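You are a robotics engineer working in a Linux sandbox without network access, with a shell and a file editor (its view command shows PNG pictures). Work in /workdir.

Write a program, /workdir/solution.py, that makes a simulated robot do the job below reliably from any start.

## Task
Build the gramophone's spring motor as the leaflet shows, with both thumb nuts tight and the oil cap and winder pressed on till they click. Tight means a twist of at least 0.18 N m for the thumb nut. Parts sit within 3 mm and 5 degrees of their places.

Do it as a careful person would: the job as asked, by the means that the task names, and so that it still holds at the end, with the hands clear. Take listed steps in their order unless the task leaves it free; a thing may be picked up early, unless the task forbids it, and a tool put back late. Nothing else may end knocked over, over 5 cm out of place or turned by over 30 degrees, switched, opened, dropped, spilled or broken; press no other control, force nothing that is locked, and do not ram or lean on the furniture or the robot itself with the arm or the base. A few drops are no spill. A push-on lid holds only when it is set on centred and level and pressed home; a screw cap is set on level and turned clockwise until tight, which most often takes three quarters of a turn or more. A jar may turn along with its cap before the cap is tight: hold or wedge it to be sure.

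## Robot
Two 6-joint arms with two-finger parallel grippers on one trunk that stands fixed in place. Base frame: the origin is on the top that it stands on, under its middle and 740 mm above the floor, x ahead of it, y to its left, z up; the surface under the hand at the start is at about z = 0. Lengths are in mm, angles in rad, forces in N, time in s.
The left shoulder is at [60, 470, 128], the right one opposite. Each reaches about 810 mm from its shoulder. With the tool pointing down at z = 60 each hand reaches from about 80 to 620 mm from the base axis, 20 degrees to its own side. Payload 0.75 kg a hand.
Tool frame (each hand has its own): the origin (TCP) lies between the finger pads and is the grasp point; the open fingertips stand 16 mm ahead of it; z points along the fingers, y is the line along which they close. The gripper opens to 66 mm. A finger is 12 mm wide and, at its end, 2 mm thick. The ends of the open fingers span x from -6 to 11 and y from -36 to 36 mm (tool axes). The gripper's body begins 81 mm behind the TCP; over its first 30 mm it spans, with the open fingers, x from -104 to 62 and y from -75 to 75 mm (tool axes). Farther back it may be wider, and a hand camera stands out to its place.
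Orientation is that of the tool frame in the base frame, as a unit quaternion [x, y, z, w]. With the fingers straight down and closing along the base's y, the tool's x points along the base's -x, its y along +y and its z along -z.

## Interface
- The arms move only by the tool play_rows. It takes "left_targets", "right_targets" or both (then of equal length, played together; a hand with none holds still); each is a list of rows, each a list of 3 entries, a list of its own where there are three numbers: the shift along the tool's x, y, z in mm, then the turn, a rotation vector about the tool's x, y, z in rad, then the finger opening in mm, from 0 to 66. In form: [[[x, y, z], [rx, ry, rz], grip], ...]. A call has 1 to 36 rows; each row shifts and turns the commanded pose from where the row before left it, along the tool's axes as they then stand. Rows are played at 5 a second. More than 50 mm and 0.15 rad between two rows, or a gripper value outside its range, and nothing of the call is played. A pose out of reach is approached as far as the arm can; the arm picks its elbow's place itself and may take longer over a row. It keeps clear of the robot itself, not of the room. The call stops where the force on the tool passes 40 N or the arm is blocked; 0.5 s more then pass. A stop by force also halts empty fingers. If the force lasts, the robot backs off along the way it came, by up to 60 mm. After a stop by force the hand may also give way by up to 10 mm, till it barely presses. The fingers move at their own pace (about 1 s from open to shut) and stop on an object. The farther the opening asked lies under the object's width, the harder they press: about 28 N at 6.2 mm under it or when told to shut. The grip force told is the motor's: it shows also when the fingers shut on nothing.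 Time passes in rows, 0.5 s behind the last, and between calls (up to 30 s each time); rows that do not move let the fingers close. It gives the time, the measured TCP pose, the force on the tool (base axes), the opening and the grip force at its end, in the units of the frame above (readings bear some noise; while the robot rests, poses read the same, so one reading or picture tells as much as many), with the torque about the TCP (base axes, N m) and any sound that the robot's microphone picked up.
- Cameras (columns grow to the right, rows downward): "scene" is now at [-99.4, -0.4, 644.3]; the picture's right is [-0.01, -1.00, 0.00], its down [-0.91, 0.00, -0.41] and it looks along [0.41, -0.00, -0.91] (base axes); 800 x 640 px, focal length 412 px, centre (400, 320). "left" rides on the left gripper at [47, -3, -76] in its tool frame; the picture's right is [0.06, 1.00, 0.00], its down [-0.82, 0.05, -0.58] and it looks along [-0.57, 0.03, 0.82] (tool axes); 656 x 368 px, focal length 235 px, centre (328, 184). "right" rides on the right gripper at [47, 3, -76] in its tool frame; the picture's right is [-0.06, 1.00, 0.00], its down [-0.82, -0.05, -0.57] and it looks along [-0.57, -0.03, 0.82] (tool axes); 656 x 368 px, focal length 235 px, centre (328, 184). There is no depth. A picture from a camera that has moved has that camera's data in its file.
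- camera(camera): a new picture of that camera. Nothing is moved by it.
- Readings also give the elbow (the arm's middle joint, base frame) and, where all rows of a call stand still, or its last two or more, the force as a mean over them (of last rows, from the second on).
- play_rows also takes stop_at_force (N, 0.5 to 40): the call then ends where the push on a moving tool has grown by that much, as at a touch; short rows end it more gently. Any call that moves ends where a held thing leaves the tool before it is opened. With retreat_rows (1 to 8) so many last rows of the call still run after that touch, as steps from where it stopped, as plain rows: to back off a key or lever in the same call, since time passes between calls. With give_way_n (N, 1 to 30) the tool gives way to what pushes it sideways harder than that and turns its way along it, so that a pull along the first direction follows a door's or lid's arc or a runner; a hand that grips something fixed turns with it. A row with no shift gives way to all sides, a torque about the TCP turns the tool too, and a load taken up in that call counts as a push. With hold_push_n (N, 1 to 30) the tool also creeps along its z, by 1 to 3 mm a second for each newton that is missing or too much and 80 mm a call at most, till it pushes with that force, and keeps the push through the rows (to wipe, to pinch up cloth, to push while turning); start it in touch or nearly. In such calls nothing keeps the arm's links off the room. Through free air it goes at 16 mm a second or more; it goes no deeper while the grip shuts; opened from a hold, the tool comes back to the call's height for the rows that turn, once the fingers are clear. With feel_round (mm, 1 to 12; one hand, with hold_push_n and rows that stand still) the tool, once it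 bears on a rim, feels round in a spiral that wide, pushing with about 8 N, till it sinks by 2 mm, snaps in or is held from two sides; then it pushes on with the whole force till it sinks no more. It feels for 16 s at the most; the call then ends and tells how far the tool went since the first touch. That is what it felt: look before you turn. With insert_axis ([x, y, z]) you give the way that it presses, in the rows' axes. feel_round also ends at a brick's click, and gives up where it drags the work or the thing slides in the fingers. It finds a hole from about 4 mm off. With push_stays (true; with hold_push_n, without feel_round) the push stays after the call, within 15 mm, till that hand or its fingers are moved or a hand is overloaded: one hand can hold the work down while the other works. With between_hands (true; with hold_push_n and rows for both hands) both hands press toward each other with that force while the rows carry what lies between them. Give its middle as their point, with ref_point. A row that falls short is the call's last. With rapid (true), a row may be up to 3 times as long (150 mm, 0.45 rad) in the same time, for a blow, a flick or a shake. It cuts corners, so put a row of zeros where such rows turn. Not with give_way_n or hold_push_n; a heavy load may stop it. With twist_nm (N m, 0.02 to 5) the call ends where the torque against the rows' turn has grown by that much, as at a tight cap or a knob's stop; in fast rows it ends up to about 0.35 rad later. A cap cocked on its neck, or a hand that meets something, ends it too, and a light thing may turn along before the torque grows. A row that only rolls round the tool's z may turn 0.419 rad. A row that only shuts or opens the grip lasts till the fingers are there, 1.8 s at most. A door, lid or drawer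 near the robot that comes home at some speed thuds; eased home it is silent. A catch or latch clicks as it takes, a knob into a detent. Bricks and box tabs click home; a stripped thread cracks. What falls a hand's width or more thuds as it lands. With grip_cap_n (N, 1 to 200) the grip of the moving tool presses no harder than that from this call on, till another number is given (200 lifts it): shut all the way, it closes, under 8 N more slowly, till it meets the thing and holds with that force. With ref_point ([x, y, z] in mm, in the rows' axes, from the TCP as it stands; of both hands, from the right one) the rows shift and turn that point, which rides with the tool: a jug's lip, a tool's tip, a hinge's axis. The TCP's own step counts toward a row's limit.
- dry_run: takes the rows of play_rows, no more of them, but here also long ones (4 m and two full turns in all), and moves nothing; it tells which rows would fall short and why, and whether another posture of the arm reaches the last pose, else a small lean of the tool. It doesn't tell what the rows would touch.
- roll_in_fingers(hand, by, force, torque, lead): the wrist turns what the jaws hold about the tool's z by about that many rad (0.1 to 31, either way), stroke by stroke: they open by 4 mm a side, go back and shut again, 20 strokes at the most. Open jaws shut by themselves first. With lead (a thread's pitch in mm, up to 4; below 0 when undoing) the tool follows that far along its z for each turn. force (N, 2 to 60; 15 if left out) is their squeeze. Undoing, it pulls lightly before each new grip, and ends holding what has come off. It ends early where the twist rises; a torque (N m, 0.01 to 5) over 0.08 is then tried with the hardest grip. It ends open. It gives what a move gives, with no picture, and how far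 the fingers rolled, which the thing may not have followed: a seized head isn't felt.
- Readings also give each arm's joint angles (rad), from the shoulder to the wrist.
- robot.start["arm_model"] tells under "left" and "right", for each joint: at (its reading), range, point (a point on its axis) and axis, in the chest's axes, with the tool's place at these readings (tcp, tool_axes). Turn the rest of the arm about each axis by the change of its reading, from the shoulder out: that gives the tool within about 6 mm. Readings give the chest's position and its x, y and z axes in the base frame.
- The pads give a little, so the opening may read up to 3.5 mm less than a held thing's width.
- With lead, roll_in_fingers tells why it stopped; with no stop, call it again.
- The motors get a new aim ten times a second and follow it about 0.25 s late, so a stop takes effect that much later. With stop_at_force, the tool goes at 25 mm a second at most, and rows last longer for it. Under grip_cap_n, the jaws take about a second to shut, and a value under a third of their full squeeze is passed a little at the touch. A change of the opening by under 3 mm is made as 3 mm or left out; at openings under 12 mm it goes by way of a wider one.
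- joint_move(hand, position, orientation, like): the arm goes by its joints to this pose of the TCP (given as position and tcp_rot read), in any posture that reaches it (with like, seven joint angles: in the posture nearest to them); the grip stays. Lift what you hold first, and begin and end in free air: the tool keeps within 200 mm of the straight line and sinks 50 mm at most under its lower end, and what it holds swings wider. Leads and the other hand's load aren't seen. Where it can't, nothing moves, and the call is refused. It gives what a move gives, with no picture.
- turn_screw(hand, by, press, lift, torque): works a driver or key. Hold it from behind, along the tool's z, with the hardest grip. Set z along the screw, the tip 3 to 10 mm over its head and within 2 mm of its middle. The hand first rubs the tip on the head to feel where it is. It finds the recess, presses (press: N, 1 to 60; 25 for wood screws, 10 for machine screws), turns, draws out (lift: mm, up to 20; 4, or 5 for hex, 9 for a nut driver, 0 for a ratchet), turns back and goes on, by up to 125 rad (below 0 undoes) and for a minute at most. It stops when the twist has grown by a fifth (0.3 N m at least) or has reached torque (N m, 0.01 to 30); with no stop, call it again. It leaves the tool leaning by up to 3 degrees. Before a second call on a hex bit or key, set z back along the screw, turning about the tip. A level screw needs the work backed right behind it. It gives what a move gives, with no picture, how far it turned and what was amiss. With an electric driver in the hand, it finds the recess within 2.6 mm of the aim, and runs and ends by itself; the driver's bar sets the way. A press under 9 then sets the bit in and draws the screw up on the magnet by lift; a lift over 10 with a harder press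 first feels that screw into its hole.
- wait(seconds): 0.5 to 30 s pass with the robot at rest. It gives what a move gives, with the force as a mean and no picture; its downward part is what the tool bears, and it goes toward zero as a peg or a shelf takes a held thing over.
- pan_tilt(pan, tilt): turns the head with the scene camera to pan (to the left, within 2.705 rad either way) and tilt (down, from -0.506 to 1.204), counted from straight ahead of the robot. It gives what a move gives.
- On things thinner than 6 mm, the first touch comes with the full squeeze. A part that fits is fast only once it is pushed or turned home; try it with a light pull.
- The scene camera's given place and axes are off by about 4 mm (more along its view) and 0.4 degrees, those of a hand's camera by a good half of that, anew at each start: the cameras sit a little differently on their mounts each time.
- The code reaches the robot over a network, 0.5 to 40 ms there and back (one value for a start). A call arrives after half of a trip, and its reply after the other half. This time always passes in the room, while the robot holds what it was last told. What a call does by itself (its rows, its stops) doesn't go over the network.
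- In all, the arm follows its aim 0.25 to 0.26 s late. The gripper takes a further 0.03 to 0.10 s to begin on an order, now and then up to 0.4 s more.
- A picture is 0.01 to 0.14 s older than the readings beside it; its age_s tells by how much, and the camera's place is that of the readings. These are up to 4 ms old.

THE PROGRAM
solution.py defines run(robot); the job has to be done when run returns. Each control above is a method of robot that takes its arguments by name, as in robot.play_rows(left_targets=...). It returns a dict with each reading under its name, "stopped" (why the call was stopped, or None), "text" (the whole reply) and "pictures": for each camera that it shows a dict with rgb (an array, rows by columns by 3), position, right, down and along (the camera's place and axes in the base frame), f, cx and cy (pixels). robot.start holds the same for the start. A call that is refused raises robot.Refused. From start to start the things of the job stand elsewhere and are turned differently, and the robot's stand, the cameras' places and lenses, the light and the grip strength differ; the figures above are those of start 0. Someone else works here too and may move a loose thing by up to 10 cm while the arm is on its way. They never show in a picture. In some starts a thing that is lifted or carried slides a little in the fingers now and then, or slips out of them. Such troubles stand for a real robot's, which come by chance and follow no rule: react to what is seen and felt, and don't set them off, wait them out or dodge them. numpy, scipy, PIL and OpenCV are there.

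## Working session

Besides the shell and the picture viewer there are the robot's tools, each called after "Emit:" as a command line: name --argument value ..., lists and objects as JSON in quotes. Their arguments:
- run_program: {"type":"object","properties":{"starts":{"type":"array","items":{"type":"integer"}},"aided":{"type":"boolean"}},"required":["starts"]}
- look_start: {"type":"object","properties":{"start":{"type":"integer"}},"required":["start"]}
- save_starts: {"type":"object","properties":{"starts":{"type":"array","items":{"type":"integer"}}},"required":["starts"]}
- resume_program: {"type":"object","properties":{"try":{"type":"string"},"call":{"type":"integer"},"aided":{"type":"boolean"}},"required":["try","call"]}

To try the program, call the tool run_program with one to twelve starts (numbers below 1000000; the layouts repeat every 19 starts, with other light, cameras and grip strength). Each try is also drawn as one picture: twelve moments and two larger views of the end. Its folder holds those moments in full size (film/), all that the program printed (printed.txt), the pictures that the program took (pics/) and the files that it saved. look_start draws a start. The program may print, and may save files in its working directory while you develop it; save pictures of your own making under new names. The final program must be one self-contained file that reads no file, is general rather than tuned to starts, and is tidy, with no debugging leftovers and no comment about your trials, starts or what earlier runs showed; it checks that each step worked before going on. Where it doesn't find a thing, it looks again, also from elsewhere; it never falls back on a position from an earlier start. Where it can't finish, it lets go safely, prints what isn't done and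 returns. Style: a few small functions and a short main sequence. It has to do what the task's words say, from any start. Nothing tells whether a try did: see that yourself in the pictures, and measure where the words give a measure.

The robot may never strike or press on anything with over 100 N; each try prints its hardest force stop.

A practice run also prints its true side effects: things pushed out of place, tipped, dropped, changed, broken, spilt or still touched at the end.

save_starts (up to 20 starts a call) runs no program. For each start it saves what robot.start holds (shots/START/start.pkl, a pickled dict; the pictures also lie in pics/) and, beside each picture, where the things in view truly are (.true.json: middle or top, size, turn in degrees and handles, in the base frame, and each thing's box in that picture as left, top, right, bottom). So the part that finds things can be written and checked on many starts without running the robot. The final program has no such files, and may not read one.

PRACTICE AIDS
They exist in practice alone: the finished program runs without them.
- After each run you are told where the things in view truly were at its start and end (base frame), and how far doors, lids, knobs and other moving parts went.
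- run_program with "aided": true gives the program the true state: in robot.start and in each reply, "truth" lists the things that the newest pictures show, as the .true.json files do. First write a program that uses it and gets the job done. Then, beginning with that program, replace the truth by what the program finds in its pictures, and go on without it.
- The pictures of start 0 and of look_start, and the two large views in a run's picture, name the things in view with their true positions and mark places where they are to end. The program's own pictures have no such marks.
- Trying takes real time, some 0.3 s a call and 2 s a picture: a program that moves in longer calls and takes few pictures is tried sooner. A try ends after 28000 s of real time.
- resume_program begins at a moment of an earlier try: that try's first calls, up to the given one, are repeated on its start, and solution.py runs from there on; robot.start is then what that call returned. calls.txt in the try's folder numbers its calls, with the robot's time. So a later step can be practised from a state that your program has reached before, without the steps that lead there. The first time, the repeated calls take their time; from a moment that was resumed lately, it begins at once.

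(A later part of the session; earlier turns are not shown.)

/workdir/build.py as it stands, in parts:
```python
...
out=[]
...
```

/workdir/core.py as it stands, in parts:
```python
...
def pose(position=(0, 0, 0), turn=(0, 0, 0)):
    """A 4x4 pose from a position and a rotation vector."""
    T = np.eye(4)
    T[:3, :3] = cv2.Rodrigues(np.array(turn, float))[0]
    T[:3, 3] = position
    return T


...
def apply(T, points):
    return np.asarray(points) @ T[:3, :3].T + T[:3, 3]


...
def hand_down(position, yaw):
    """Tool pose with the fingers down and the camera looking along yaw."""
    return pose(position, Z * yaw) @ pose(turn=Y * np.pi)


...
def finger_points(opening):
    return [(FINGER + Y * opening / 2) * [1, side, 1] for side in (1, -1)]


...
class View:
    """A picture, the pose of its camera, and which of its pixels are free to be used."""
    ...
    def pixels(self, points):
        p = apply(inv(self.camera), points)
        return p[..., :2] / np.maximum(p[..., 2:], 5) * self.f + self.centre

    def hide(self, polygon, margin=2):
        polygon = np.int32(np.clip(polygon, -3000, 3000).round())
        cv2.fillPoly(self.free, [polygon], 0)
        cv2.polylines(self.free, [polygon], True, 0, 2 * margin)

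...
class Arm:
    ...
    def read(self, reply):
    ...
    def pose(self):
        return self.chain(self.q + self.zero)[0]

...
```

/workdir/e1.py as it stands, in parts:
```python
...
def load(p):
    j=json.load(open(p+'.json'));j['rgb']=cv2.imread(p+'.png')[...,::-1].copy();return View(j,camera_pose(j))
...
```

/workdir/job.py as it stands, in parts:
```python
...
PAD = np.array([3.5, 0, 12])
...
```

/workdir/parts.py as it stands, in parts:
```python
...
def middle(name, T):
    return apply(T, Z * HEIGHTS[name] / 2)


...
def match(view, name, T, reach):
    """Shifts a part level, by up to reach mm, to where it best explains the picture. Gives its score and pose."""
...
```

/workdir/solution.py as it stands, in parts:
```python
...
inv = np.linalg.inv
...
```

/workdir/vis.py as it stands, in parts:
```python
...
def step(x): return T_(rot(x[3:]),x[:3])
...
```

View /workdir/w/m.png

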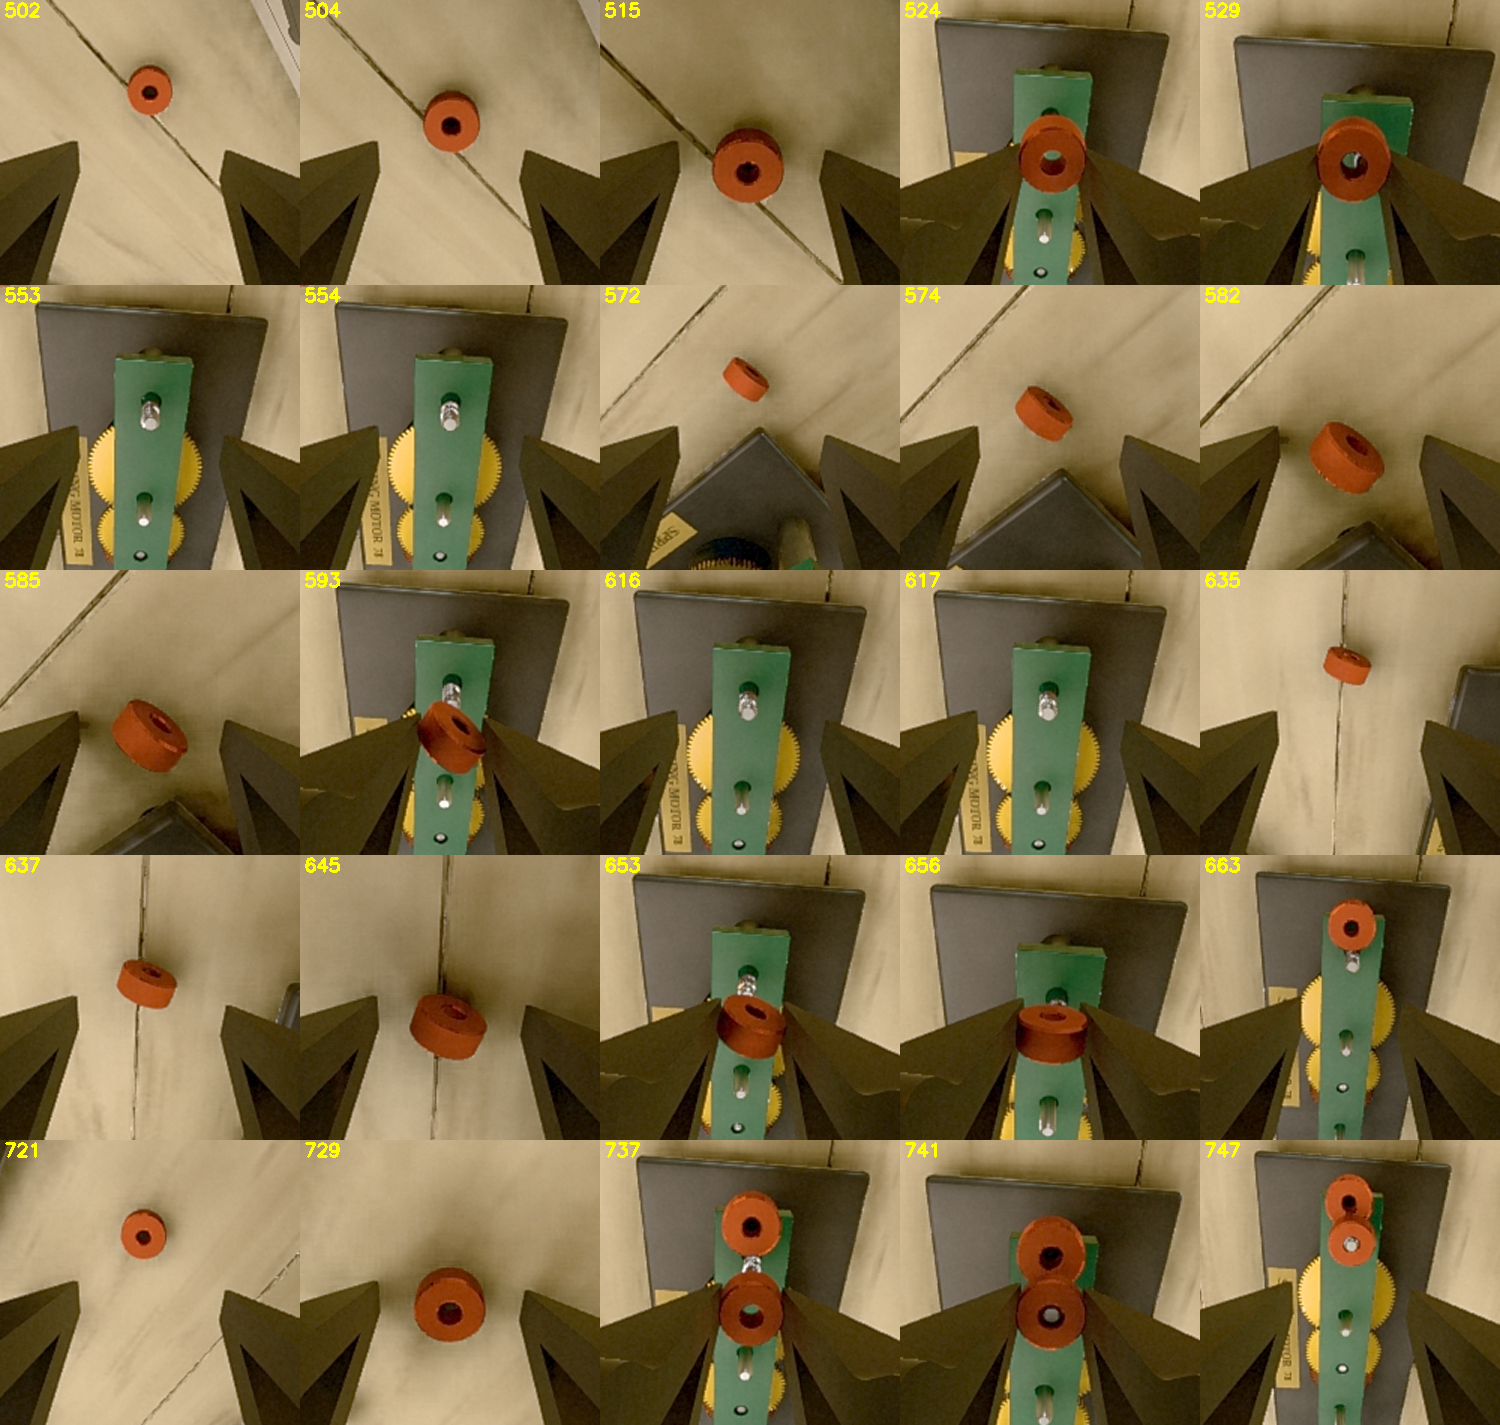

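```bash
cd /workdir && cat > g5.py <<'E'
import glob,re,sys
for f in sorted(glob.glob('runs/0[2-9]*_*/log.txt')):
    if int(f[5:8])<int(sys.argv[1]): continue
    L=[re.sub(' +',' ',l).replace('[ ','[') for l in open(f).read().split('\n')];step='';off=[0,0,0]
    for i,l in enumerate(L):
        if l.startswith('====='): step=l[6:]
        if l.startswith('calib'): bx,by=map(float,l.split('[')[2].split()[:2]); off=[bx-200,by-round(by/50)*50,0]
        if l.startswith('in hand') and step.startswith('rubber'):
            t=l.split();sc=t[2];d=l.split('[')[1].split()[:2]
            m=re.search(r'\(\[(.*)\], (\d+)\)',l);tr=([round(float(x)+o) for x,o in zip(m[1].split(','),off)],m[2]) if m else None
            o=[]
            for k in L[i+1:i+16]:
                if k.startswith('====='):break
                if k.startswith(('sunk','felt')): o.append(k[:4]+k.split('[')[1].split()[2])
                if k.startswith('on axis'): o.append('ax'+k.split('cushion')[1].split('(')[0]+k.split(',')[-1])
                if k.startswith('SETBACK'): o.append('!!'+k[8:50]);break
            print(f[5:-8].replace('start',''),sc,*d,tr and tr[1],*o)
E
python3 g5.py 31 | sort -k3 -n; grep -n "cushion" parts.py room.py
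```

```text
038_145 0.55 -2.7 -0.2 0 sunk81.2 ax 0.61 [0. 0.2]  2)
035_120 0.54 -2.4 0.3 3 sunk82.5 ax 0.6 [-1.3 0.1]  4)
038_145 0.55 -2.4 0.2 2 sunk87.5 felt67.5 ax 0.5 [-0.5 -0.1]  0)
038_137 0.49 -1.8 -0.2 0 sunk85.2 felt80.1 ax 0.64 [-2.6 0.2]  5) !!the rubber cushion was pushed aside by its
038_2 0.49 -1.7 -0.1 2 sunk83.2 ax 0.57 [0.3 0.1]  4)
035_124 0.51 -1.6 -0.2 0 sunk81.9 ax 0.56 [-0.9 0.1]  2)
035_121 0.5 -1.4 -0.2 0 sunk80.6 ax 0.58 [-0.5 -0.1]  4)
031_113 0.49 -1. -0.1 4 sunk80.8 ax 0.6 [-0.5 0.2]  3)
035_115 0.5 -0.9 0.7 1 sunk80.5 ax 0.59 [-0.4 0.6]  2)
035_120 0.56 -0.6 -0.2 0 sunk81.1 ax 0.62 [-0.5 -0.3]  1)
038_139 0.52 -0.6 0.1 0 sunk80.1 ax 0.6 [-1. -0.]  1)
038_149 0.57 -0.6 0.2 1 sunk80. ax 0.59 [-1.2 -0.2]  8)
035_122 0.57 -0.5 0.5 1 sunk81.2 ax 0.62 [-0.3 0.3]  1)
038_119 0.53 -0.5 -0.1 2 sunk81.6 ax 0.6 [0. -0.]  2)
035_46 0.51 -0.4 -0.1 1 sunk81.7 ax 0.57 [-0.2 0.4]  1)
035_123 0.51 -0.3 0.3 0 sunk88.6 felt75.8 ax 0.58 [-0.8 0. ]  4)
031_107 0.56 -0.2 0. 1 sunk82.5 ax 0.63 [0. 0.1]  0)
035_123 0.52 -0.1 -0.4 0 sunk78.4 ax 0.6 [-0.8 0. ]  1)
035_46 0.52 -0. 0.1 1 sunk81.5 ax 0.64 [-0. 0.2]  2)
031_106 0.52 0.1 0.1 2 sunk81. ax 0.59 [0.1 -0. ]  0)
031_117 0.51 0.1 0.3 1 sunk82.5 ax 0.58 [-0.3 0.5]  1)
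031_112 0.52 0.2 -0. 0 sunk81.3 ax 0.61 [0. 0.1]  1)
035_115 0.56 0.2 -0.1 0 sunk80.6 ax 0.63 [-0.1 -0.1]  1)
035_72 0.53 0.2 0.1 1 sunk81.1 ax 0.61 [0. 0.]  3)
038_137 0.56 0.2 0. 0 sunk81.8 ax 0.67 [-0.1 -0.1]  2)
035_2 0.53 0.3 -0.2 5 sunk86. felt85.7 ax 0.57 [0.4 -0. ]  4) !!it isn't on its post
035_2 0.52 0.4 -0.1 1 sunk82.3 ax 0.59 [0.1 -0. ]  2)
038_119 0.56 0.4 -0.1 1 sunk80.7 ax 0.65 [-0.1 0.1]  2)
038_138 0.58 0.4 -0.1 2 sunk81.1 ax 0.63 [-0.3 -0. ]  1)
031_102 0.53 0.5 -0.4 1 sunk80.6 ax 0.57 [0.1 0.2]  2)
031_106 0.53 0.5 0.1 0 sunk81.2 ax 0.67 [-0.2 -0.1]  2)
031_107 0.55 0.5 -0.1 1 sunk87.8 felt67.9 ax 0.55 [-0.1 0.3]  3)
031_114 0.57 0.5 0.2 5 sunk82.7 ax 0.64 [-0. 0.1]  5)
035_121 0.54 0.5 0. 0 sunk80.5 ax 0.66 [-0. 0.]  2)
038_138 0.53 0.5 -0.4 1 sunk81.7 ax 0.6 [-0.1 0.3]  1)
038_139 0.54 0.5 0.4 0 sunk79.2 ax 0.64 [-0.3 -0. ]  2)
035_119 0.53 0.6 -0.1 180 sunk80.1 ax 0.62 [0.2 0. ]  178)
038_137 0.55 0.7 -0.1 0 sunk80.8 ax 0.61 [0. 0.2]  0)
031_113 0.56 0.9 0.4 1 sunk80.6 ax 0.64 [0.4 0.5]  2)
031_115 0.59 1. 0.3 0 sunk82.3 ax 0.67 [0.2 0.1]  1)
035_119 0.54 1. -0.1 1 sunk87.6 felt67.7 ax 0.5 [0.2 -0. ]  3)
038_150 0.56 1. -0. 0 sunk81. ax 0.63 [-0.1 0.1]  2)
035_122 0.6 1.1 -0. 0 sunk80.9 ax 0.68 [0.3 0.1]  1)
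038_149 0.56 1.3 0.3 1 sunk81.4 ax 0.57 [-0.3 0.1]  0)
038_151 0.55 1.3 0.1 1 sunk84.2 felt70.6 ax 0.5 [-1.1 -0.1]  4)
031_116 0.5 1.4 -0.1 0 sunk84. ax 0.58 [0.9 0.2]  2)
031_118 0.58 1.4 0.2 0 sunk81.7 ax 0.67 [0.3 -0.1]  2)
035_119 0.58 1.4 -0. 0 sunk86.1 felt85.7 ax 0.57 [0. -0.2]  3) !!stopped in row 3 (right hand): the held th
038_150 0.54 1.5 0.1 0 sunk81.3 ax 0.56 [-0.1 -0. ]  2)
038_151 0.54 1.5 -0.1 1 sunk81.7 ax 0.58 [0. 0.5]  0)
038_2 0.54 1.5 -0.1 1 sunk88. felt67.7 ax 0.54 [-0.3 0.1]  0)
031_116 0.52 1.6 -0.1 0 sunk80.1 ax 0.6 [0.9 0. ]  2)
035_124 0.54 1.6 -0.1 1 sunk84.6 ax 0.59 [0.3 -0.1]  8)
035_72 0.52 1.8 0.2 0 sunk81.6 ax 0.61 [0.5 0.2]  1)
031_102 0.58 1.9 0.3 1 sunk81.5 ax 0.61 [0.7 0.5]  2)
031_114 0.5 1.9 0.1 0 sunk81. ax 0.62 [0.9 0.1]  1)
031_117 0.62 1.9 0. 4 sunk79.4 ax 0.64 [1. 0.1]  5)
031_118 0.54 2.1 0.2 0 sunk81.7 ax 0.6 [1. 0.3]  2)
031_115 0.59 2.3 0.3 1 sunk80.5 ax 0.63 [1.3 0.5]  2)
031_112 0.61 5. 0.2 3 sunk82.9 ax 0.68 [2.5 0.1]  2)
parts.py:46:    "rubber cushion": [drum("red", 9.8, 0, 9), *bore(9)],
```

```bash
cd /workdir && cat parts.py
```

```text
from core import *

# ---------------------------------------------------------------- the parts
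# A shape is a list of convex pieces, each a material and a cloud of points.

def ring(radius, z):
    return circle([0, 0, z], radius, 0)[:, :3]


def drum(material, radius, bottom, top, top_radius=None):
    return material, np.vstack([ring(radius, bottom), ring(top_radius or radius, top)])


def block(material, half_x, half_y, bottom, top):
    return material, np.vstack([corners(-half_x, half_x, -half_y, half_y, z) for z in (bottom, top)])


def face(material, radius, z):
    return material, ring(radius, z)


def bore(height, radius=3.4):
    return [face("hole", radius, -0.01), face("hole", radius, height + 0.02)]


def placed(piece, position, turn=(0, 0, 0)):
    return piece[0], apply(pose(position, turn), piece[1])


def ball(position, radius):
    return "steel", position + radius * np.vstack([ring(np.cos(a), np.sin(a)) for a in np.linspace(-1.3, 1.3, 7)])


POSTS = np.array([[0, 90.5, 90], [0, 45.3, 85], [0, 9, 68], [0, -23.3, 95], [0, -53.5, 79], [0, -90.5, 90]])

SHAPES = {
    "fibre wheel": [drum("mirror", 5.5, 0, 5), drum("red", 22.8, 5, 11), drum("mirror", 5.5, 11, 25),
                    drum("mirror", 8.6, 25, 38), face("steel", 8.4, 38.01), *bore(38, 3.1)],
    "spring barrel": [drum("dark", 23.7, 0, 19), drum("brass", 27.8, 19, 25), *bore(25, 3.1)],
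    "ratchet": [drum("dark", 10.5, 0, 15), face("dark", 10.4, 15.01), *bore(15, 3.1)],
    "brass wheel": [drum("mirror", 6, 0, 17), drum("mirror", 8.6, 17, 27), drum("brass", 22.8, 27, 32),
                    drum("brass", 7.5, 32, 40.5), *bore(40.5)],
    "governor": [drum("mirror", 6.7, 0, 13), drum("mirror", 4.8, 13, 31), drum("brass", 8.5, 31, 40.5), *bore(40.5),
                 *[ball([11.5 * np.cos(a), 11.5 * np.sin(a), 22], 4.5) for a in np.radians([90, 210, 330])]],
    "pillar": [drum("mirror", 9, 0, 42), face("steel", 8.8, 42.01), *bore(42)],
    "rubber cushion": [drum("red", 9.8, 0, 9), *bore(9)],
    "thumb nut": [drum("brass", 12.7, 0, 13), *bore(13, 3.1)],
    "turntable hub": [drum("mirror", 15, 0, 9), drum("steel", 15, 9, 11.5, 7.5), drum("mirror", 7.5, 11.5, 17, 6.5), *bore(17)],
    "oil cap": [drum("cream", 8, 0, 14), drum("white", 8, 14, 17, 5.5), face("hole", 3.1, -0.01)],
    "winder": [drum("brass", 9, 0, 18), face("hole", 3.2, -0.01), block("brass", 13, 2.2, 18.3, 33.5),
               *[placed(drum("brass", 10.2, -2.2, 2.2), [x, 0, 28.8], X * np.pi / 2) for x in (-13.2, 13.2)]],
    "motor bridge": [block("green", 105, 14, 0, 9), *[placed(face("hole", 3.7, 9.02), [y, 0, 0]) for y in POSTS[:, 1]]],
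    "motor bed": [block("dark", 55, 115, 8, PLATE_TOP), ("brass", LABEL)],
}
CLOUDS = {name: np.vstack([points for _, points in shape]) for name, shape in SHAPES.items()}
HEIGHTS = {name: points[:, 2].max() for name, points in CLOUDS.items()}
SMALL_PARTS = [name for name, points in CLOUDS.items() if np.ptp(points) < 100]
Thing = namedtuple("Thing", "name pose score")

# How each part may lie when it doesn't stand: the tilt of its axis in degrees.
TILTS = {"governor": [90], "brass wheel": [61, 180], "fibre wheel": [116], "winder": [108], "pillar": [90]}

# The headings to try for standing parts that aren't round.
UPRIGHT_YAWS = {"governor": (0, 0.7, 1.4), "winder": np.arange(0, 3, 0.52), "motor bed": (-0.3, 0, 0.3)}


def upright(T):
    return T[2, 2] > 0.95


def has_heading(name, T):
    """Whether a turn about the upright makes a difference to a part at pose T."""
    return name in ("winder", "motor bridge") or abs(T[2, 2]) < 0.95


def middle(name, T):
    return apply(T, Z * HEIGHTS[name] / 2)


def resting(name, spot, tilt, yaw):
    """The pose of a part that rests on the table or a ledge with its middle over a spot."""
    T = pose(turn=Z * yaw) @ pose(turn=X * np.radians(tilt))
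    T[:3, 3] = spot - np.r_[middle(name, T)[:2], apply(T, CLOUDS[name])[:, 2].min() if tilt else 0]
    return T


# ---------------------------------------------------------------- finding parts

# How telling each material is, and the ranges of its log brightness, redness and blueness against the table top.
MATERIALS = {
    "table": (0, [[-0.5, -0.05, -0.1], [0.2, 0.05, 0.06]]),
    "wood": (0, [[-0.9, 0.09, -0.45], [0.12, 0.32, -0.08]]),
    "plate": (0, [[-9, -0.6, -0.35], [-0.5, 0.3, 9]]),
    "brass": (1, [[-2.2, -0.02, -9], [0.6, 0.28, -0.38]], [[0.05, -0.02, -9], [0.9, 0.14, -0.12]]),
    "red": (1, [[-9, 0.35, -9], [0, 9, 9]]),
    "green": (1, [[-9, -9, -9], [0, -0.25, 9]]),
    "dark": (1, [[-9, -0.4, -0.2], [-0.9, 0.2, 9]]),
    "hole": (0.7, [[-9, -9, -9], [-1.1, 9, 9]]),
    "steel": (1, [[-1.7, -0.3, 0.08], [9, 0.15, 9]]),
    "mirror": (0.5, [[-1.8, -0.2, -0.5], [-0.33, 0.5, 9]], [[-1.8, -0.2, 0.1], [9, 0.1, 9]]),
    "paper": (1, [[-0.7, -0.2, 0.03], [9, 0.05, 9]]),
    "white": (1, [[0.13, -0.08, -0.02], [9, 0.04, 0.11]]),
    "cream": (0.5, [[-0.5, -0.1, 0.03], [0.4, 0.04, 0.13]]),
}


def ground(view, pixels, z=0):
    """Where the rays of pixels meet the level z."""
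    rays = np.concatenate([(pixels - view.centre) / view.f, np.ones_like(pixels[..., :1])], -1) @ view.camera[:3, :3].T
    return view.camera[:3, 3] + rays * (z - view.camera[2, 3]) / np.minimum(rays[..., 2:], -1e-3)


def edge_field(layers):
    """Cosine and sine of twice the edges' angle, and the edges' strength."""
    gx, gy = (np.array([cv2.Sobel(layer, -1, *d, scale=1 / 8) for layer in layers]) for d in ((1, 0), (0, 1)))
    power = (gx ** 2 + gy ** 2).sum(0) + 1e-9
    return (gx ** 2 - gy ** 2).sum(0) / power, (2 * gx * gy).sum(0) / power, np.sqrt(power)


def likeness(tones, material):
    insides = [np.minimum(tones - low, high - tones) for low, high in np.float32(MATERIALS[material][1:])]
    return np.max([np.clip(inside / np.float32([0.25, 0.05, 0.07]) + 0.5, 0, 1).prod(-1) for inside in insides], 0)


def pixel_grid(view):
    return np.indices(view.free.shape)[::-1].transpose(1, 2, 0).astype(float)


def tones_of(view):
    """Log brightness, redness and blueness of each pixel against the table top around it."""
    tones = np.log(view.smooth + 8) @ np.float32([[1 / 3, 1, 0], [1 / 3, -1, -1], [1 / 3, 0, 1]])
    spots = ground(view, pixel_grid(view))
    samples = tones[(view.free > 0) & (abs(spots[..., 0] - 170) < 230) & (abs(spots[..., 1]) < 600)][::13]
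    if len(samples) > 100:
        table = np.median(samples[samples[:, 0] >= np.median(samples[:, 0])], 0)
        for _ in range(5):
            table = np.average(samples, 0, 1e-9 + np.exp(-0.5 * (((samples - table) / [0.2, 0.05, 0.08]) ** 2).sum(1)))
        tones = tones - np.float32(table)
    tones = tones @ np.float32([[1, 0.1, -0.27], [0, 1, 0], [0, 0, 1]])
    plain = likeness(tones, "table") * view.free
    return tones - cv2.blur(tones * plain[..., None], (61, 61)) / (cv2.blur(plain, (61, 61))[..., None] + 0.05)


def evidence(view):
    """For each pixel: how much it looks like each material, how unlike the table, and the edge through it."""
    tones = tones_of(view)
    maps = {material: likeness(tones, material) * view.free for material in MATERIALS}
    cosine, sine, strength = edge_field(np.log(view.smooth + 8).transpose(2, 0, 1))
    weight = strength / (strength + 0.08) * view.free
    unshadowed = tones - np.clip(tones, np.float32([-0.7, 0, -0.04]), np.float32([0.1, 0.03, 0]))
    odd = np.minimum(norm(unshadowed / np.float32([0.4, 0.22, 0.13]), axis=-1), 1) * view.free
    return dict(maps, cosine=cosine * weight, sine=sine * weight, odd=odd)


def draw(view, shape, T, margin, fine=3):
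    """How much of each pixel of a window every piece covers, and the window's corner."""
    pixels = [view.pixels(apply(T, points)) for _, points in shape]
    corner = np.floor(np.vstack(pixels).min(0)).astype(int) - margin
    size = np.minimum(np.ceil(np.vstack(pixels).max(0)).astype(int) + margin + 1 - corner, 700)
    level = apply(inv(T), view.camera[:3, 3])[2]
    labels = np.zeros(size[::-1] * fine, np.uint8)
    for i in np.argsort([-abs(points[:, 2].mean() - level) for _, points in shape]):
        hull = cv2.convexHull(np.int32(((pixels[i] - corner + 0.5) * fine - 0.5) * 8))
        cv2.fillConvexPoly(labels, hull, int(i) + 1, shift=3)
    return [cv2.resize(np.float32(labels == i), size, interpolation=cv2.INTER_AREA) for i in range(len(shape) + 1)], corner


def window(image, corner, size):
    return cv2.warpAffine(image, np.float32([[1, 0, -corner[0]], [0, 1, -corner[1]]]), tuple(size), flags=cv2.INTER_NEAREST)


def templates(view, name, T, scale):
    """What a part at pose T adds to each map of evidence, and the corner of the window for it."""
    band = int(np.ceil(1 + 2.5 * scale))
    layers, corner = draw(view, SHAPES[name], T, band + 1)
    edged = layers[:-3] if name == "winder" else layers  # the three pieces of its wings are one seamless plate
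    cosine, sine, strength = edge_field([cv2.GaussianBlur(layer, (0, 0), 0.7) for layer in edged])
    out, total = {}, 1e-9
    for material in {m for m, _ in SHAPES[name]}:
        inside = sum(layer for layer, (m, _) in zip(layers[1:], SHAPES[name]) if m == material)
        around = cv2.dilate(inside, cv2.getStructuringElement(cv2.MORPH_ELLIPSE, (2 * band + 1,) * 2)) - inside
        weight = MATERIALS[material][0] * inside.sum() ** 0.4
        out[material] = weight * (inside / (inside.sum() + 1e-6) - around / (around.sum() + 1e-6))
        total += weight
    out = {material: 0.5 * template / total for material, template in out.items()}
    strength *= 0.7 / strength.sum()
    return dict(out, cosine=cosine * strength, sine=sine * strength), corner


def match(view, name, T, reach):
    """Shifts a part level, by up to reach mm, to where it best explains the picture. Gives its score and pose."""
    if view.maps is None:
        view.maps = evidence(view)
    centre = middle(name, T)
    depth = apply(inv(view.camera), centre)[2]
    if depth < 40 or norm(view.pixels(centre) - view.centre) > 500:
        return 0.0, T
    expected, corner = templates(view, name, T, view.f / depth)
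    r = int(np.ceil(reach * view.f / depth))
    scores = sum(cv2.matchTemplate(window(view.maps[key], corner - r, np.array(template.shape[::-1]) + 2 * r),
                                   np.float32(template), cv2.TM_CCORR) for key, template in expected.items())
    _, score, _, peak = cv2.minMaxLoc(cv2.resize(scores, None, fx=5, fy=5, interpolation=cv2.INTER_CUBIC))
    return score, moved(T, ground(view, view.pixels(centre) + (np.array(peak) - 2) / 5 - r, centre[2]) - centre)


def turned(name, T, angle):
    centre = pose(middle(name, T))
    return centre @ pose(turn=Z * angle) @ inv(centre) @ T


def best(matches):
    return max(matches, key=lambda m: m[0])


def refine(view, name, T):
    """A finer match that also turns the part about the upright, where that makes a difference."""
    score, T = match(view, name, T, 3)
    if name in UPRIGHT_YAWS or has_heading(name, T):
        for angle in 0.2 / 2 ** (np.arange(4) if name in SMALL_PARTS else np.arange(1, 7)):
            score, T = best([(score, T)] + [match(view, name, turned(name, T, a), 2) for a in (angle, -angle)])
    return score, T


def refine_widely(view, name, T):
    """As refine, but a lying winder, whose three lobes look much alike, is tried all three ways round."""
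    turns = (0, 2.09, -2.09) if name == "winder" and not upright(T) else (0,)
    return best(refine(view, name, match(view, name, turned(name, T, a), 6)[1] if a else T) for a in turns)


def bridge_outline(eye):
    return np.vstack([line(a, b, 0, 4.0) for a, b in sides(corners(-105, 105, -14, 14, 9))]
                     + [circle([y, 0, 9], 3.7, 0) for y in POSTS[:, 1]])


def relocate(view, name, T, reach):
    """The score and pose of a part that a close picture shows within reach of pose T."""
    if name != "motor bridge":
        return refine(view, name, match(view, name, T, reach)[1])
    start = slide(view, T, bridge_outline, 2 * reach)
    T, _, found = fit(view, T, bridge_outline, [reach, reach, 2, 0.005, 0.02, 0.05], start=start)
    return 2 * found - 1.2, T


def locate(view, name, pixel, reach, level=0, tilt=0, yaws=None):
    """The best score and pose that a part gets near a pixel, resting on a level with a given tilt."""
    rise = Z * middle(name, resting(name, np.zeros(3), tilt, 0))[2]
    spot = ground(view, pixel, level + rise[2]) - rise
    yaws = yaws or (np.arange(0, 6.2, 0.52) if tilt % 180 else UPRIGHT_YAWS.get(name, [0]))
    return best(match(view, name, resting(name, spot, tilt, yaw), reach) for yaw in yaws)


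def silhouette(view, points):
    return cv2.convexHull(np.int32(np.clip(view.pixels(points), -3000, 3000).round()))


def find_bed(view):
    """The score and pose of the motor bed, sought widely before the robot."""
    T = locate(view, "motor bed", view.pixels(200 * X), 200)[1]
    return refine(view, "motor bed", match(view, "motor bed", T, 15)[1])
```

```bash
cd /workdir && cat room.py
```

```text
from parts import *

# ---------------------------------------------------------------- the table top

CELL = 3.0
GRID = np.stack(np.meshgrid(np.arange(-150, 760, CELL), np.arange(-660, 660, CELL), [0], indexing="ij"), -1)[:, :, 0]
TABLE = (GRID[..., 0] > -50) & (abs(GRID[..., 1]) < 520) & (GRID[..., 0] < np.where(abs(GRID[..., 1] - 60) < 460, 640, 550))
BOARD_TOP, REST_TOP = 12, 22
LEAFLET = np.array([[x, y, 2.1 * x] for x in (0, 130) for y in (-215, 215)])


def cells(points):
    """The indices of the points' cells in a map of the table."""
    at = np.clip(np.int32((points[..., :2] - GRID[0, 0, :2]) / CELL + 0.5), 0, np.array(GRID.shape[:2]) - 1)
    return at[..., 0], at[..., 1]


def disc(radius):
    return cv2.getStructuringElement(cv2.MORPH_ELLIPSE, (2 * int(radius) + 1,) * 2)


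def outline_on_grid(points):
    return cv2.convexHull(np.stack(cells(points)[::-1], -1))


def footprint(points):
    return cv2.fillConvexPoly(np.zeros(GRID.shape[:2], np.uint8), outline_on_grid(points), 1) > 0


def from_above(view, image, z=0):
    return view.sample(np.float32(image), view.pixels(GRID + Z * z))


def patches(mask, least_area):
    """The patches of a map once its gaps are closed and its thin streaks gone, the largest first."""
    mask = cv2.morphologyEx(cv2.morphologyEx(np.uint8(mask), cv2.MORPH_CLOSE, disc(2)), cv2.MORPH_OPEN, disc(2))
    _, labels, stats, _ = cv2.connectedComponentsWithStats(mask)
    areas = stats[1:, cv2.CC_STAT_AREA] * CELL ** 2
    return [labels == i + 1 for i in np.argsort(-areas) if areas[i] > least_area]


def base_plate(arm, z):
    """The corners of the octagon that an arm stands on, from its front round its inner side."""
    angles = arm.sign * np.radians(22.5 - 45 * np.arange(8))
    return 108.2 * np.c_[np.cos(angles), np.sin(angles), 0 * angles] + [*arm.shoulder[:2], z]


def robot_feet(arms):
    """The solids of the camera's pole and of the arms' bases."""
    pole = np.vstack([ring(33, 0), ring(33, 120), ring(30, 300) - 90 * X])
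    base = drum("dark", 70, 0, 120)[1], block("dark", 65, 66, 0, 60)[1] - 140 * X
    plates = [np.vstack([base_plate(arm, 0), base_plate(arm, 12)]) for arm in arms]
    return [drum("dark", 48, 0, 50)[1], pole] + plates + [piece + arm.shoulder * [1, 1, 0] for arm in arms for piece in base]


def true_camera(view, arms):
    """The scene camera's pose, corrected by the edges of the arms' base plates."""
    edges = np.vstack([line(*base_plate(arm, z)[i:i + 2], -arm.sign, 3.0) for arm in arms for i, z in enumerate((12, 0, 0, 0))])
    T, _, found = fit(view, np.eye(4), lambda eye: edges, [6, 6, 6, 0.002, 0.002, 0.008], (8, 6, 4, 3, 2, 2))
    note('plates', found, twist_of(T) * [1, 1, 1, 57, 57, 57])  #dev
    return inv(T) @ view.camera if found > 0.6 else view.camera


def height_map(solids):
    heights = np.zeros(GRID.shape[:2], np.float32)
    for solid in sorted(solids, key=lambda points: points[:, 2].max()):
        cv2.fillConvexPoly(heights, outline_on_grid(solid), float(solid[:, 2].max()))
    return heights


def find_leaflet(view):
    """The score and pose of the leaflet's bottom edge: a long straight line with paper behind it and none before."""
    paper = view.maps["paper"] + view.maps["steel"] - view.maps["dark"]
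    found = []
    for yaw in np.arange(-0.35, 0.36, 0.015):
        points = apply(pose(turn=Z * yaw), GRID[GRID[:, 0, 0] > 280])
        strips = cv2.blur(view.sample(np.clip(paper, 0, 2), view.pixels(points)), (int(420 / CELL), 1))
        rise = cv2.filter2D(strips, -1, np.r_[[-1 / 14] * 7, [1 / 14] * 7], borderType=cv2.BORDER_REPLICATE)
        _, score, _, (column, row) = cv2.minMaxLoc(rise[:90])
        found.append((score, pose(points[row, column], Z * yaw)))
    return best(found)


def fixtures(feet, leaflet):
    """Heights of the robot's own feet and of the leaflet, which leans back."""
    behind, aside, _ = np.moveaxis(apply(inv(leaflet), GRID) + 6 * X, -1, 0)
    return np.maximum(np.minimum(height_map(feet), 120), np.float32(np.clip(2.1 * behind, 0, 270) * (abs(aside) < 220)))


def table_edge(view, side):
    """How far out the table top reaches on one side; a wall may stand there."""
    ys = np.arange(500, 800, CELL)
    points = np.stack(np.meshgrid(np.arange(120, 560, 10), side * ys, [0]), -1)[:, :, 0]
    is_table = np.percentile(view.sample(view.maps["table"], view.pixels(points)), 85, axis=1) > 0.4
    return max(550, ys[np.cumsum(is_table - 0.5).argmax()])


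def ledges(view, fixed, bed):
    """The level at which a part would stand on each cell: on the table, on wood or on the bed."""
    wood, green = (from_above(view, view.maps[material], BOARD_TOP) > 0.4 for material in ("wood", "green"))
    levels = np.zeros(GRID.shape[:2], np.float32)
    plate = footprint(apply(bed, CLOUDS["motor bed"]))
    for patch in patches((wood | green) & TABLE & (fixed == 0) & ~plate, 3000):
        if (patch & wood).sum() * CELL ** 2 > 1200:
            levels[footprint(cv2.boxPoints(cv2.minAreaRect(np.float32(GRID[patch][:, :2]))))] = BOARD_TOP
    levels[plate] = PLATE_TOP
    return levels


def bed_solids(bed):
    return [apply(bed, LABEL)] + [apply(bed, drum("mirror", 3, PLATE_TOP - top, 0)[1] + [x, y, top]) for x, y, top in POSTS]


def find_bridge(view, fixed, levels):
    """The bridge, from the long green patch that it makes."""
    found = []
    for patch in patches((from_above(view, view.maps["green"], 27) > 0.4) & TABLE & (fixed == 0), 2500)[:2]:
        centre = GRID[patch].mean(0) + 27 * Z
        yaw = heading(np.linalg.svd(GRID[patch] - centre + 27 * Z, full_matrices=False)[2][0])
        level = {0: 0, BOARD_TOP: REST_TOP}.get(np.median(levels[patch]), PLATE_TOP)
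        for turn in (yaw, yaw + np.pi):
            T = locate(view, "motor bridge", view.pixels(centre), 25, level, yaws=[turn])[1]
            found.append(refine(view, "motor bridge", T))
    return [Thing("motor bridge", T, score) for score, T in sorted(found, key=lambda f: -f[0])[:1]]


def level_at(view, levels, spot):
    """The level on which a part at a spot stands; that is the board's only if wood shows around it."""
    around = view.pixels(ring(28, BOARD_TOP) + spot * [1, 1, 0])[None]
    wood, table = (view.sample(np.float32(view.maps[material]), around).sum() for material in ("wood", "table"))
    level = levels[cells(spot)]
    return 0 if level == BOARD_TOP and wood < 0.8 * table else level


def identify(view, pixel, reach, levels, names, doubt=0.1):
    """Each of the named parts as it would best explain the picture near a pixel, the best first."""
    def rated(name, score, T):
        level = apply(T, CLOUDS[name])[:, 2].min()
        afloat = abs(level_at(view, levels, middle(name, T)) - level) > 2
        return Thing(name, T, score - doubt * sum([afloat, level > BOARD_TOP + 2, upright(T) == (name == "winder")]))

    things = []
    for level in {0, *levels[cells(ground(view, pixel, 15) + ring(25, 0))]}:
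        for name in names:
            for tilt in [0] + TILTS.get(name, []):
                things.append(rated(name, *locate(view, name, pixel, reach, level, tilt)))
    things.sort(key=lambda thing: -thing.score)
    things[:4] = [rated(thing.name, *refine_widely(view, thing.name, thing.pose)) for thing in things[:4]]
    return sorted(things, key=lambda thing: -thing.score)


def sightings(view, fixed, levels, solids, names):
    """Every spot that stands out from the table, and isn't one of the known solids, with what it could be."""
    spots, scale = ground(view, pixel_grid(view)), view.f / view.camera[2, 3]
    open_table = (TABLE & (cv2.dilate(fixed, disc(1)) == 0))[cells(spots)]
    open_table &= norm(spots - view.camera[:3, 3], axis=-1) < 2.2 * view.camera[2, 3]
    level = cv2.dilate(levels, disc(4))[cells(ground(view, pixel_grid(view), 10))]
    plain = (level == BOARD_TOP) * view.maps["wood"] + (level == PLATE_TOP) * view.maps["plate"]
    odd = np.float32(view.maps["odd"] * (1 - plain) * open_table)

    def rule_out(image, points):
        hull = silhouette(view, points)
        cv2.polylines(cv2.fillConvexPoly(image, hull, 0), [hull], True, 0, int(12 * scale) + 1)

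    for solid in solids:
        rule_out(odd, solid)
    odd = cv2.morphologyEx(odd, cv2.MORPH_OPEN, disc(0.5 + 3.5 * scale))
    odd = (cv2.GaussianBlur(odd, (0, 0), 3 * scale) + 0.2 * cv2.GaussianBlur(odd, (0, 0), 12 * scale)) * (odd > 0.15)
    found = []
    for _ in range(120):
        _, peak, _, pixel = cv2.minMaxLoc(odd)
        if peak < 0.24:
            break
        cv2.circle(odd, pixel, int(15 * scale), 0, -1)
        found.append(identify(view, np.array(pixel, float), 18, levels, names))
        if found[-1][0].score > 0.45:
            rule_out(odd, apply(found[-1][0].pose, CLOUDS[found[-1][0].name]))
    return sorted(found, key=lambda ranked: -ranked[0].score)


def distance(a, b):
    return norm((middle(a.name, a.pose) - middle(b.name, b.pose))[:2])


def share_out(found, names):
    """Gives each named part the spot that suits it best. Of two sightings of one spot, the earlier counts."""
    spots = []
    for ranked in found:
        if all(distance(ranked[0], kept[0]) > 6 + min(abs(CLOUDS[kept[0].name][:, 0]).max(), 16) for kept in spots):
            spots.append(ranked)
    choices = [[next(thing for thing in ranked if thing.name == name) for name in names] for ranked in spots]
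    gains = [[thing.score - 0.5 * (ranked[0].score - thing.score) for thing in row] for ranked, row in zip(spots, choices)]
    gains = np.maximum(np.reshape(gains, (len(spots), len(names))) - 0.12, 0)
    given = {i: choices[i][j] for i, j in zip(*linear_sum_assignment(-gains)) if gains[i, j] > 0}
    return list(given.values()), [ranked[0] for i, ranked in enumerate(spots) if i not in given and ranked[0].score > 0.35]
```

```bash
cd /workdir && cat > g6.py <<'E'
import pickle,json,glob,sys
from job import *
np.set_printoptions(precision=2, suppress=True, linewidth=200)
b=pickle.load(open('runs/039_start142/stuck.pkl','rb'));arm=b.arms[0]
name='rubber cushion'
tiles=[]
for i in (515,524,529,593,653,656,729,737,741):
    f=glob.glob(f'runs/042_start164/pics/{i}_*.png')[0];c=json.load(open(f[:-3]+'json'));c['rgb']=cv2.imread(f)[...,::-1].copy()
    tool=hand_down([200,100,18 if i in (515,729) else 110],np.pi/2)
    view=View(c,tool@arm.mount)
    op=42 if i in (515,729) else 16
    for a, b_, c_, d in (view.pixels(apply(tool, f)) for f in finger_points(op)):
        knuckle = a + (b_ - a) * 0.25
        edge = knuckle + (knuckle - view.centre) * [9, 0]
        view.hide(np.array([d, c_, b_, knuckle, edge, [edge[0], d[1] + 99]]))
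    hold=inv(hand_down(Z*6,0)@pose(-PAD));out=[]
    for tilt in (-45,-30,-15,0,15,30,45,70,90):
        mid=pose(middle(name,hold));h=mid@pose(turn=Y*np.radians(tilt))@inv(mid)@hold
        s,T=match(view,name,match(view,name,tool@h,8)[1],3);out.append(f'{tilt}:{s:.2f}/{(middle(name,inv(tool)@T))[0]:.1f}')
    print(i,*out)
    tiles.append(np.uint8(255*(cv2.resize(cv2.imread(f)[100:200,278:378],None,fx=3,fy=3,interpolation=cv2.INTER_CUBIC)/255.)**0.6))
cv2.imwrite('w/m.png',np.vstack([np.hstack([tiles[k] for k in (0,1,2)]),np.hstack([tiles[k] for k in (6,7,8)])]))
E
python3 g6.py
```

```text
515 -45:0.66/0.6 -30:0.71/-0.1 -15:0.81/1.0 0:0.92/1.0 15:0.85/1.0 30:0.64/1.5 45:0.51/0.2 70:0.45/-3.3 90:0.60/-0.3
524 -45:0.47/4.6 -30:0.39/4.2 -15:0.44/4.7 0:0.53/4.5 15:0.55/4.3 30:0.44/4.5 45:0.33/6.4 70:0.38/11.4 90:0.35/7.6
529 -45:0.45/0.8 -30:0.47/1.1 -15:0.46/2.1 0:0.45/3.7 15:0.38/4.2 30:0.34/4.5 45:0.32/5.9 70:0.33/10.8 90:0.32/6.8
593 -45:0.36/1.6 -30:0.31/1.6 -15:0.31/2.1 0:0.33/-0.9 15:0.36/-1.1 30:0.35/-1.7 45:0.29/-2.3 70:0.27/-2.5 90:0.35/0.8
653 -45:0.34/0.7 -30:0.30/0.2 -15:0.30/1.0 0:0.33/-2.6 15:0.40/-2.7 30:0.44/-2.0 45:0.33/-3.9 70:0.32/-3.9 90:0.48/-0.5
656 -45:0.28/-1.3 -30:0.33/-3.2 -15:0.29/-2.5 0:0.28/-1.9 15:0.40/-3.2 30:0.48/-4.1 45:0.42/-5.2 70:0.47/-5.4 90:0.54/-2.8
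729 -45:0.70/1.0 -30:0.71/0.7 -15:0.79/1.2 0:0.91/1.2 15:0.87/1.1 30:0.67/1.6 45:0.54/1.5 70:0.48/-3.0 90:0.62/0.2
737 -45:0.43/-0.1 -30:0.42/-0.3 -15:0.48/0.0 0:0.50/0.0 15:0.51/-0.2 30:0.41/0.3 45:0.30/2.2 70:0.29/-3.8 90:0.35/-0.9
741 -45:0.41/-2.5 -30:0.46/-1.9 -15:0.47/-1.3 0:0.45/-0.8 15:0.37/-1.7 30:0.32/-2.8 45:0.35/-6.3 70:0.34/-5.0 90:0.31/15.7
```

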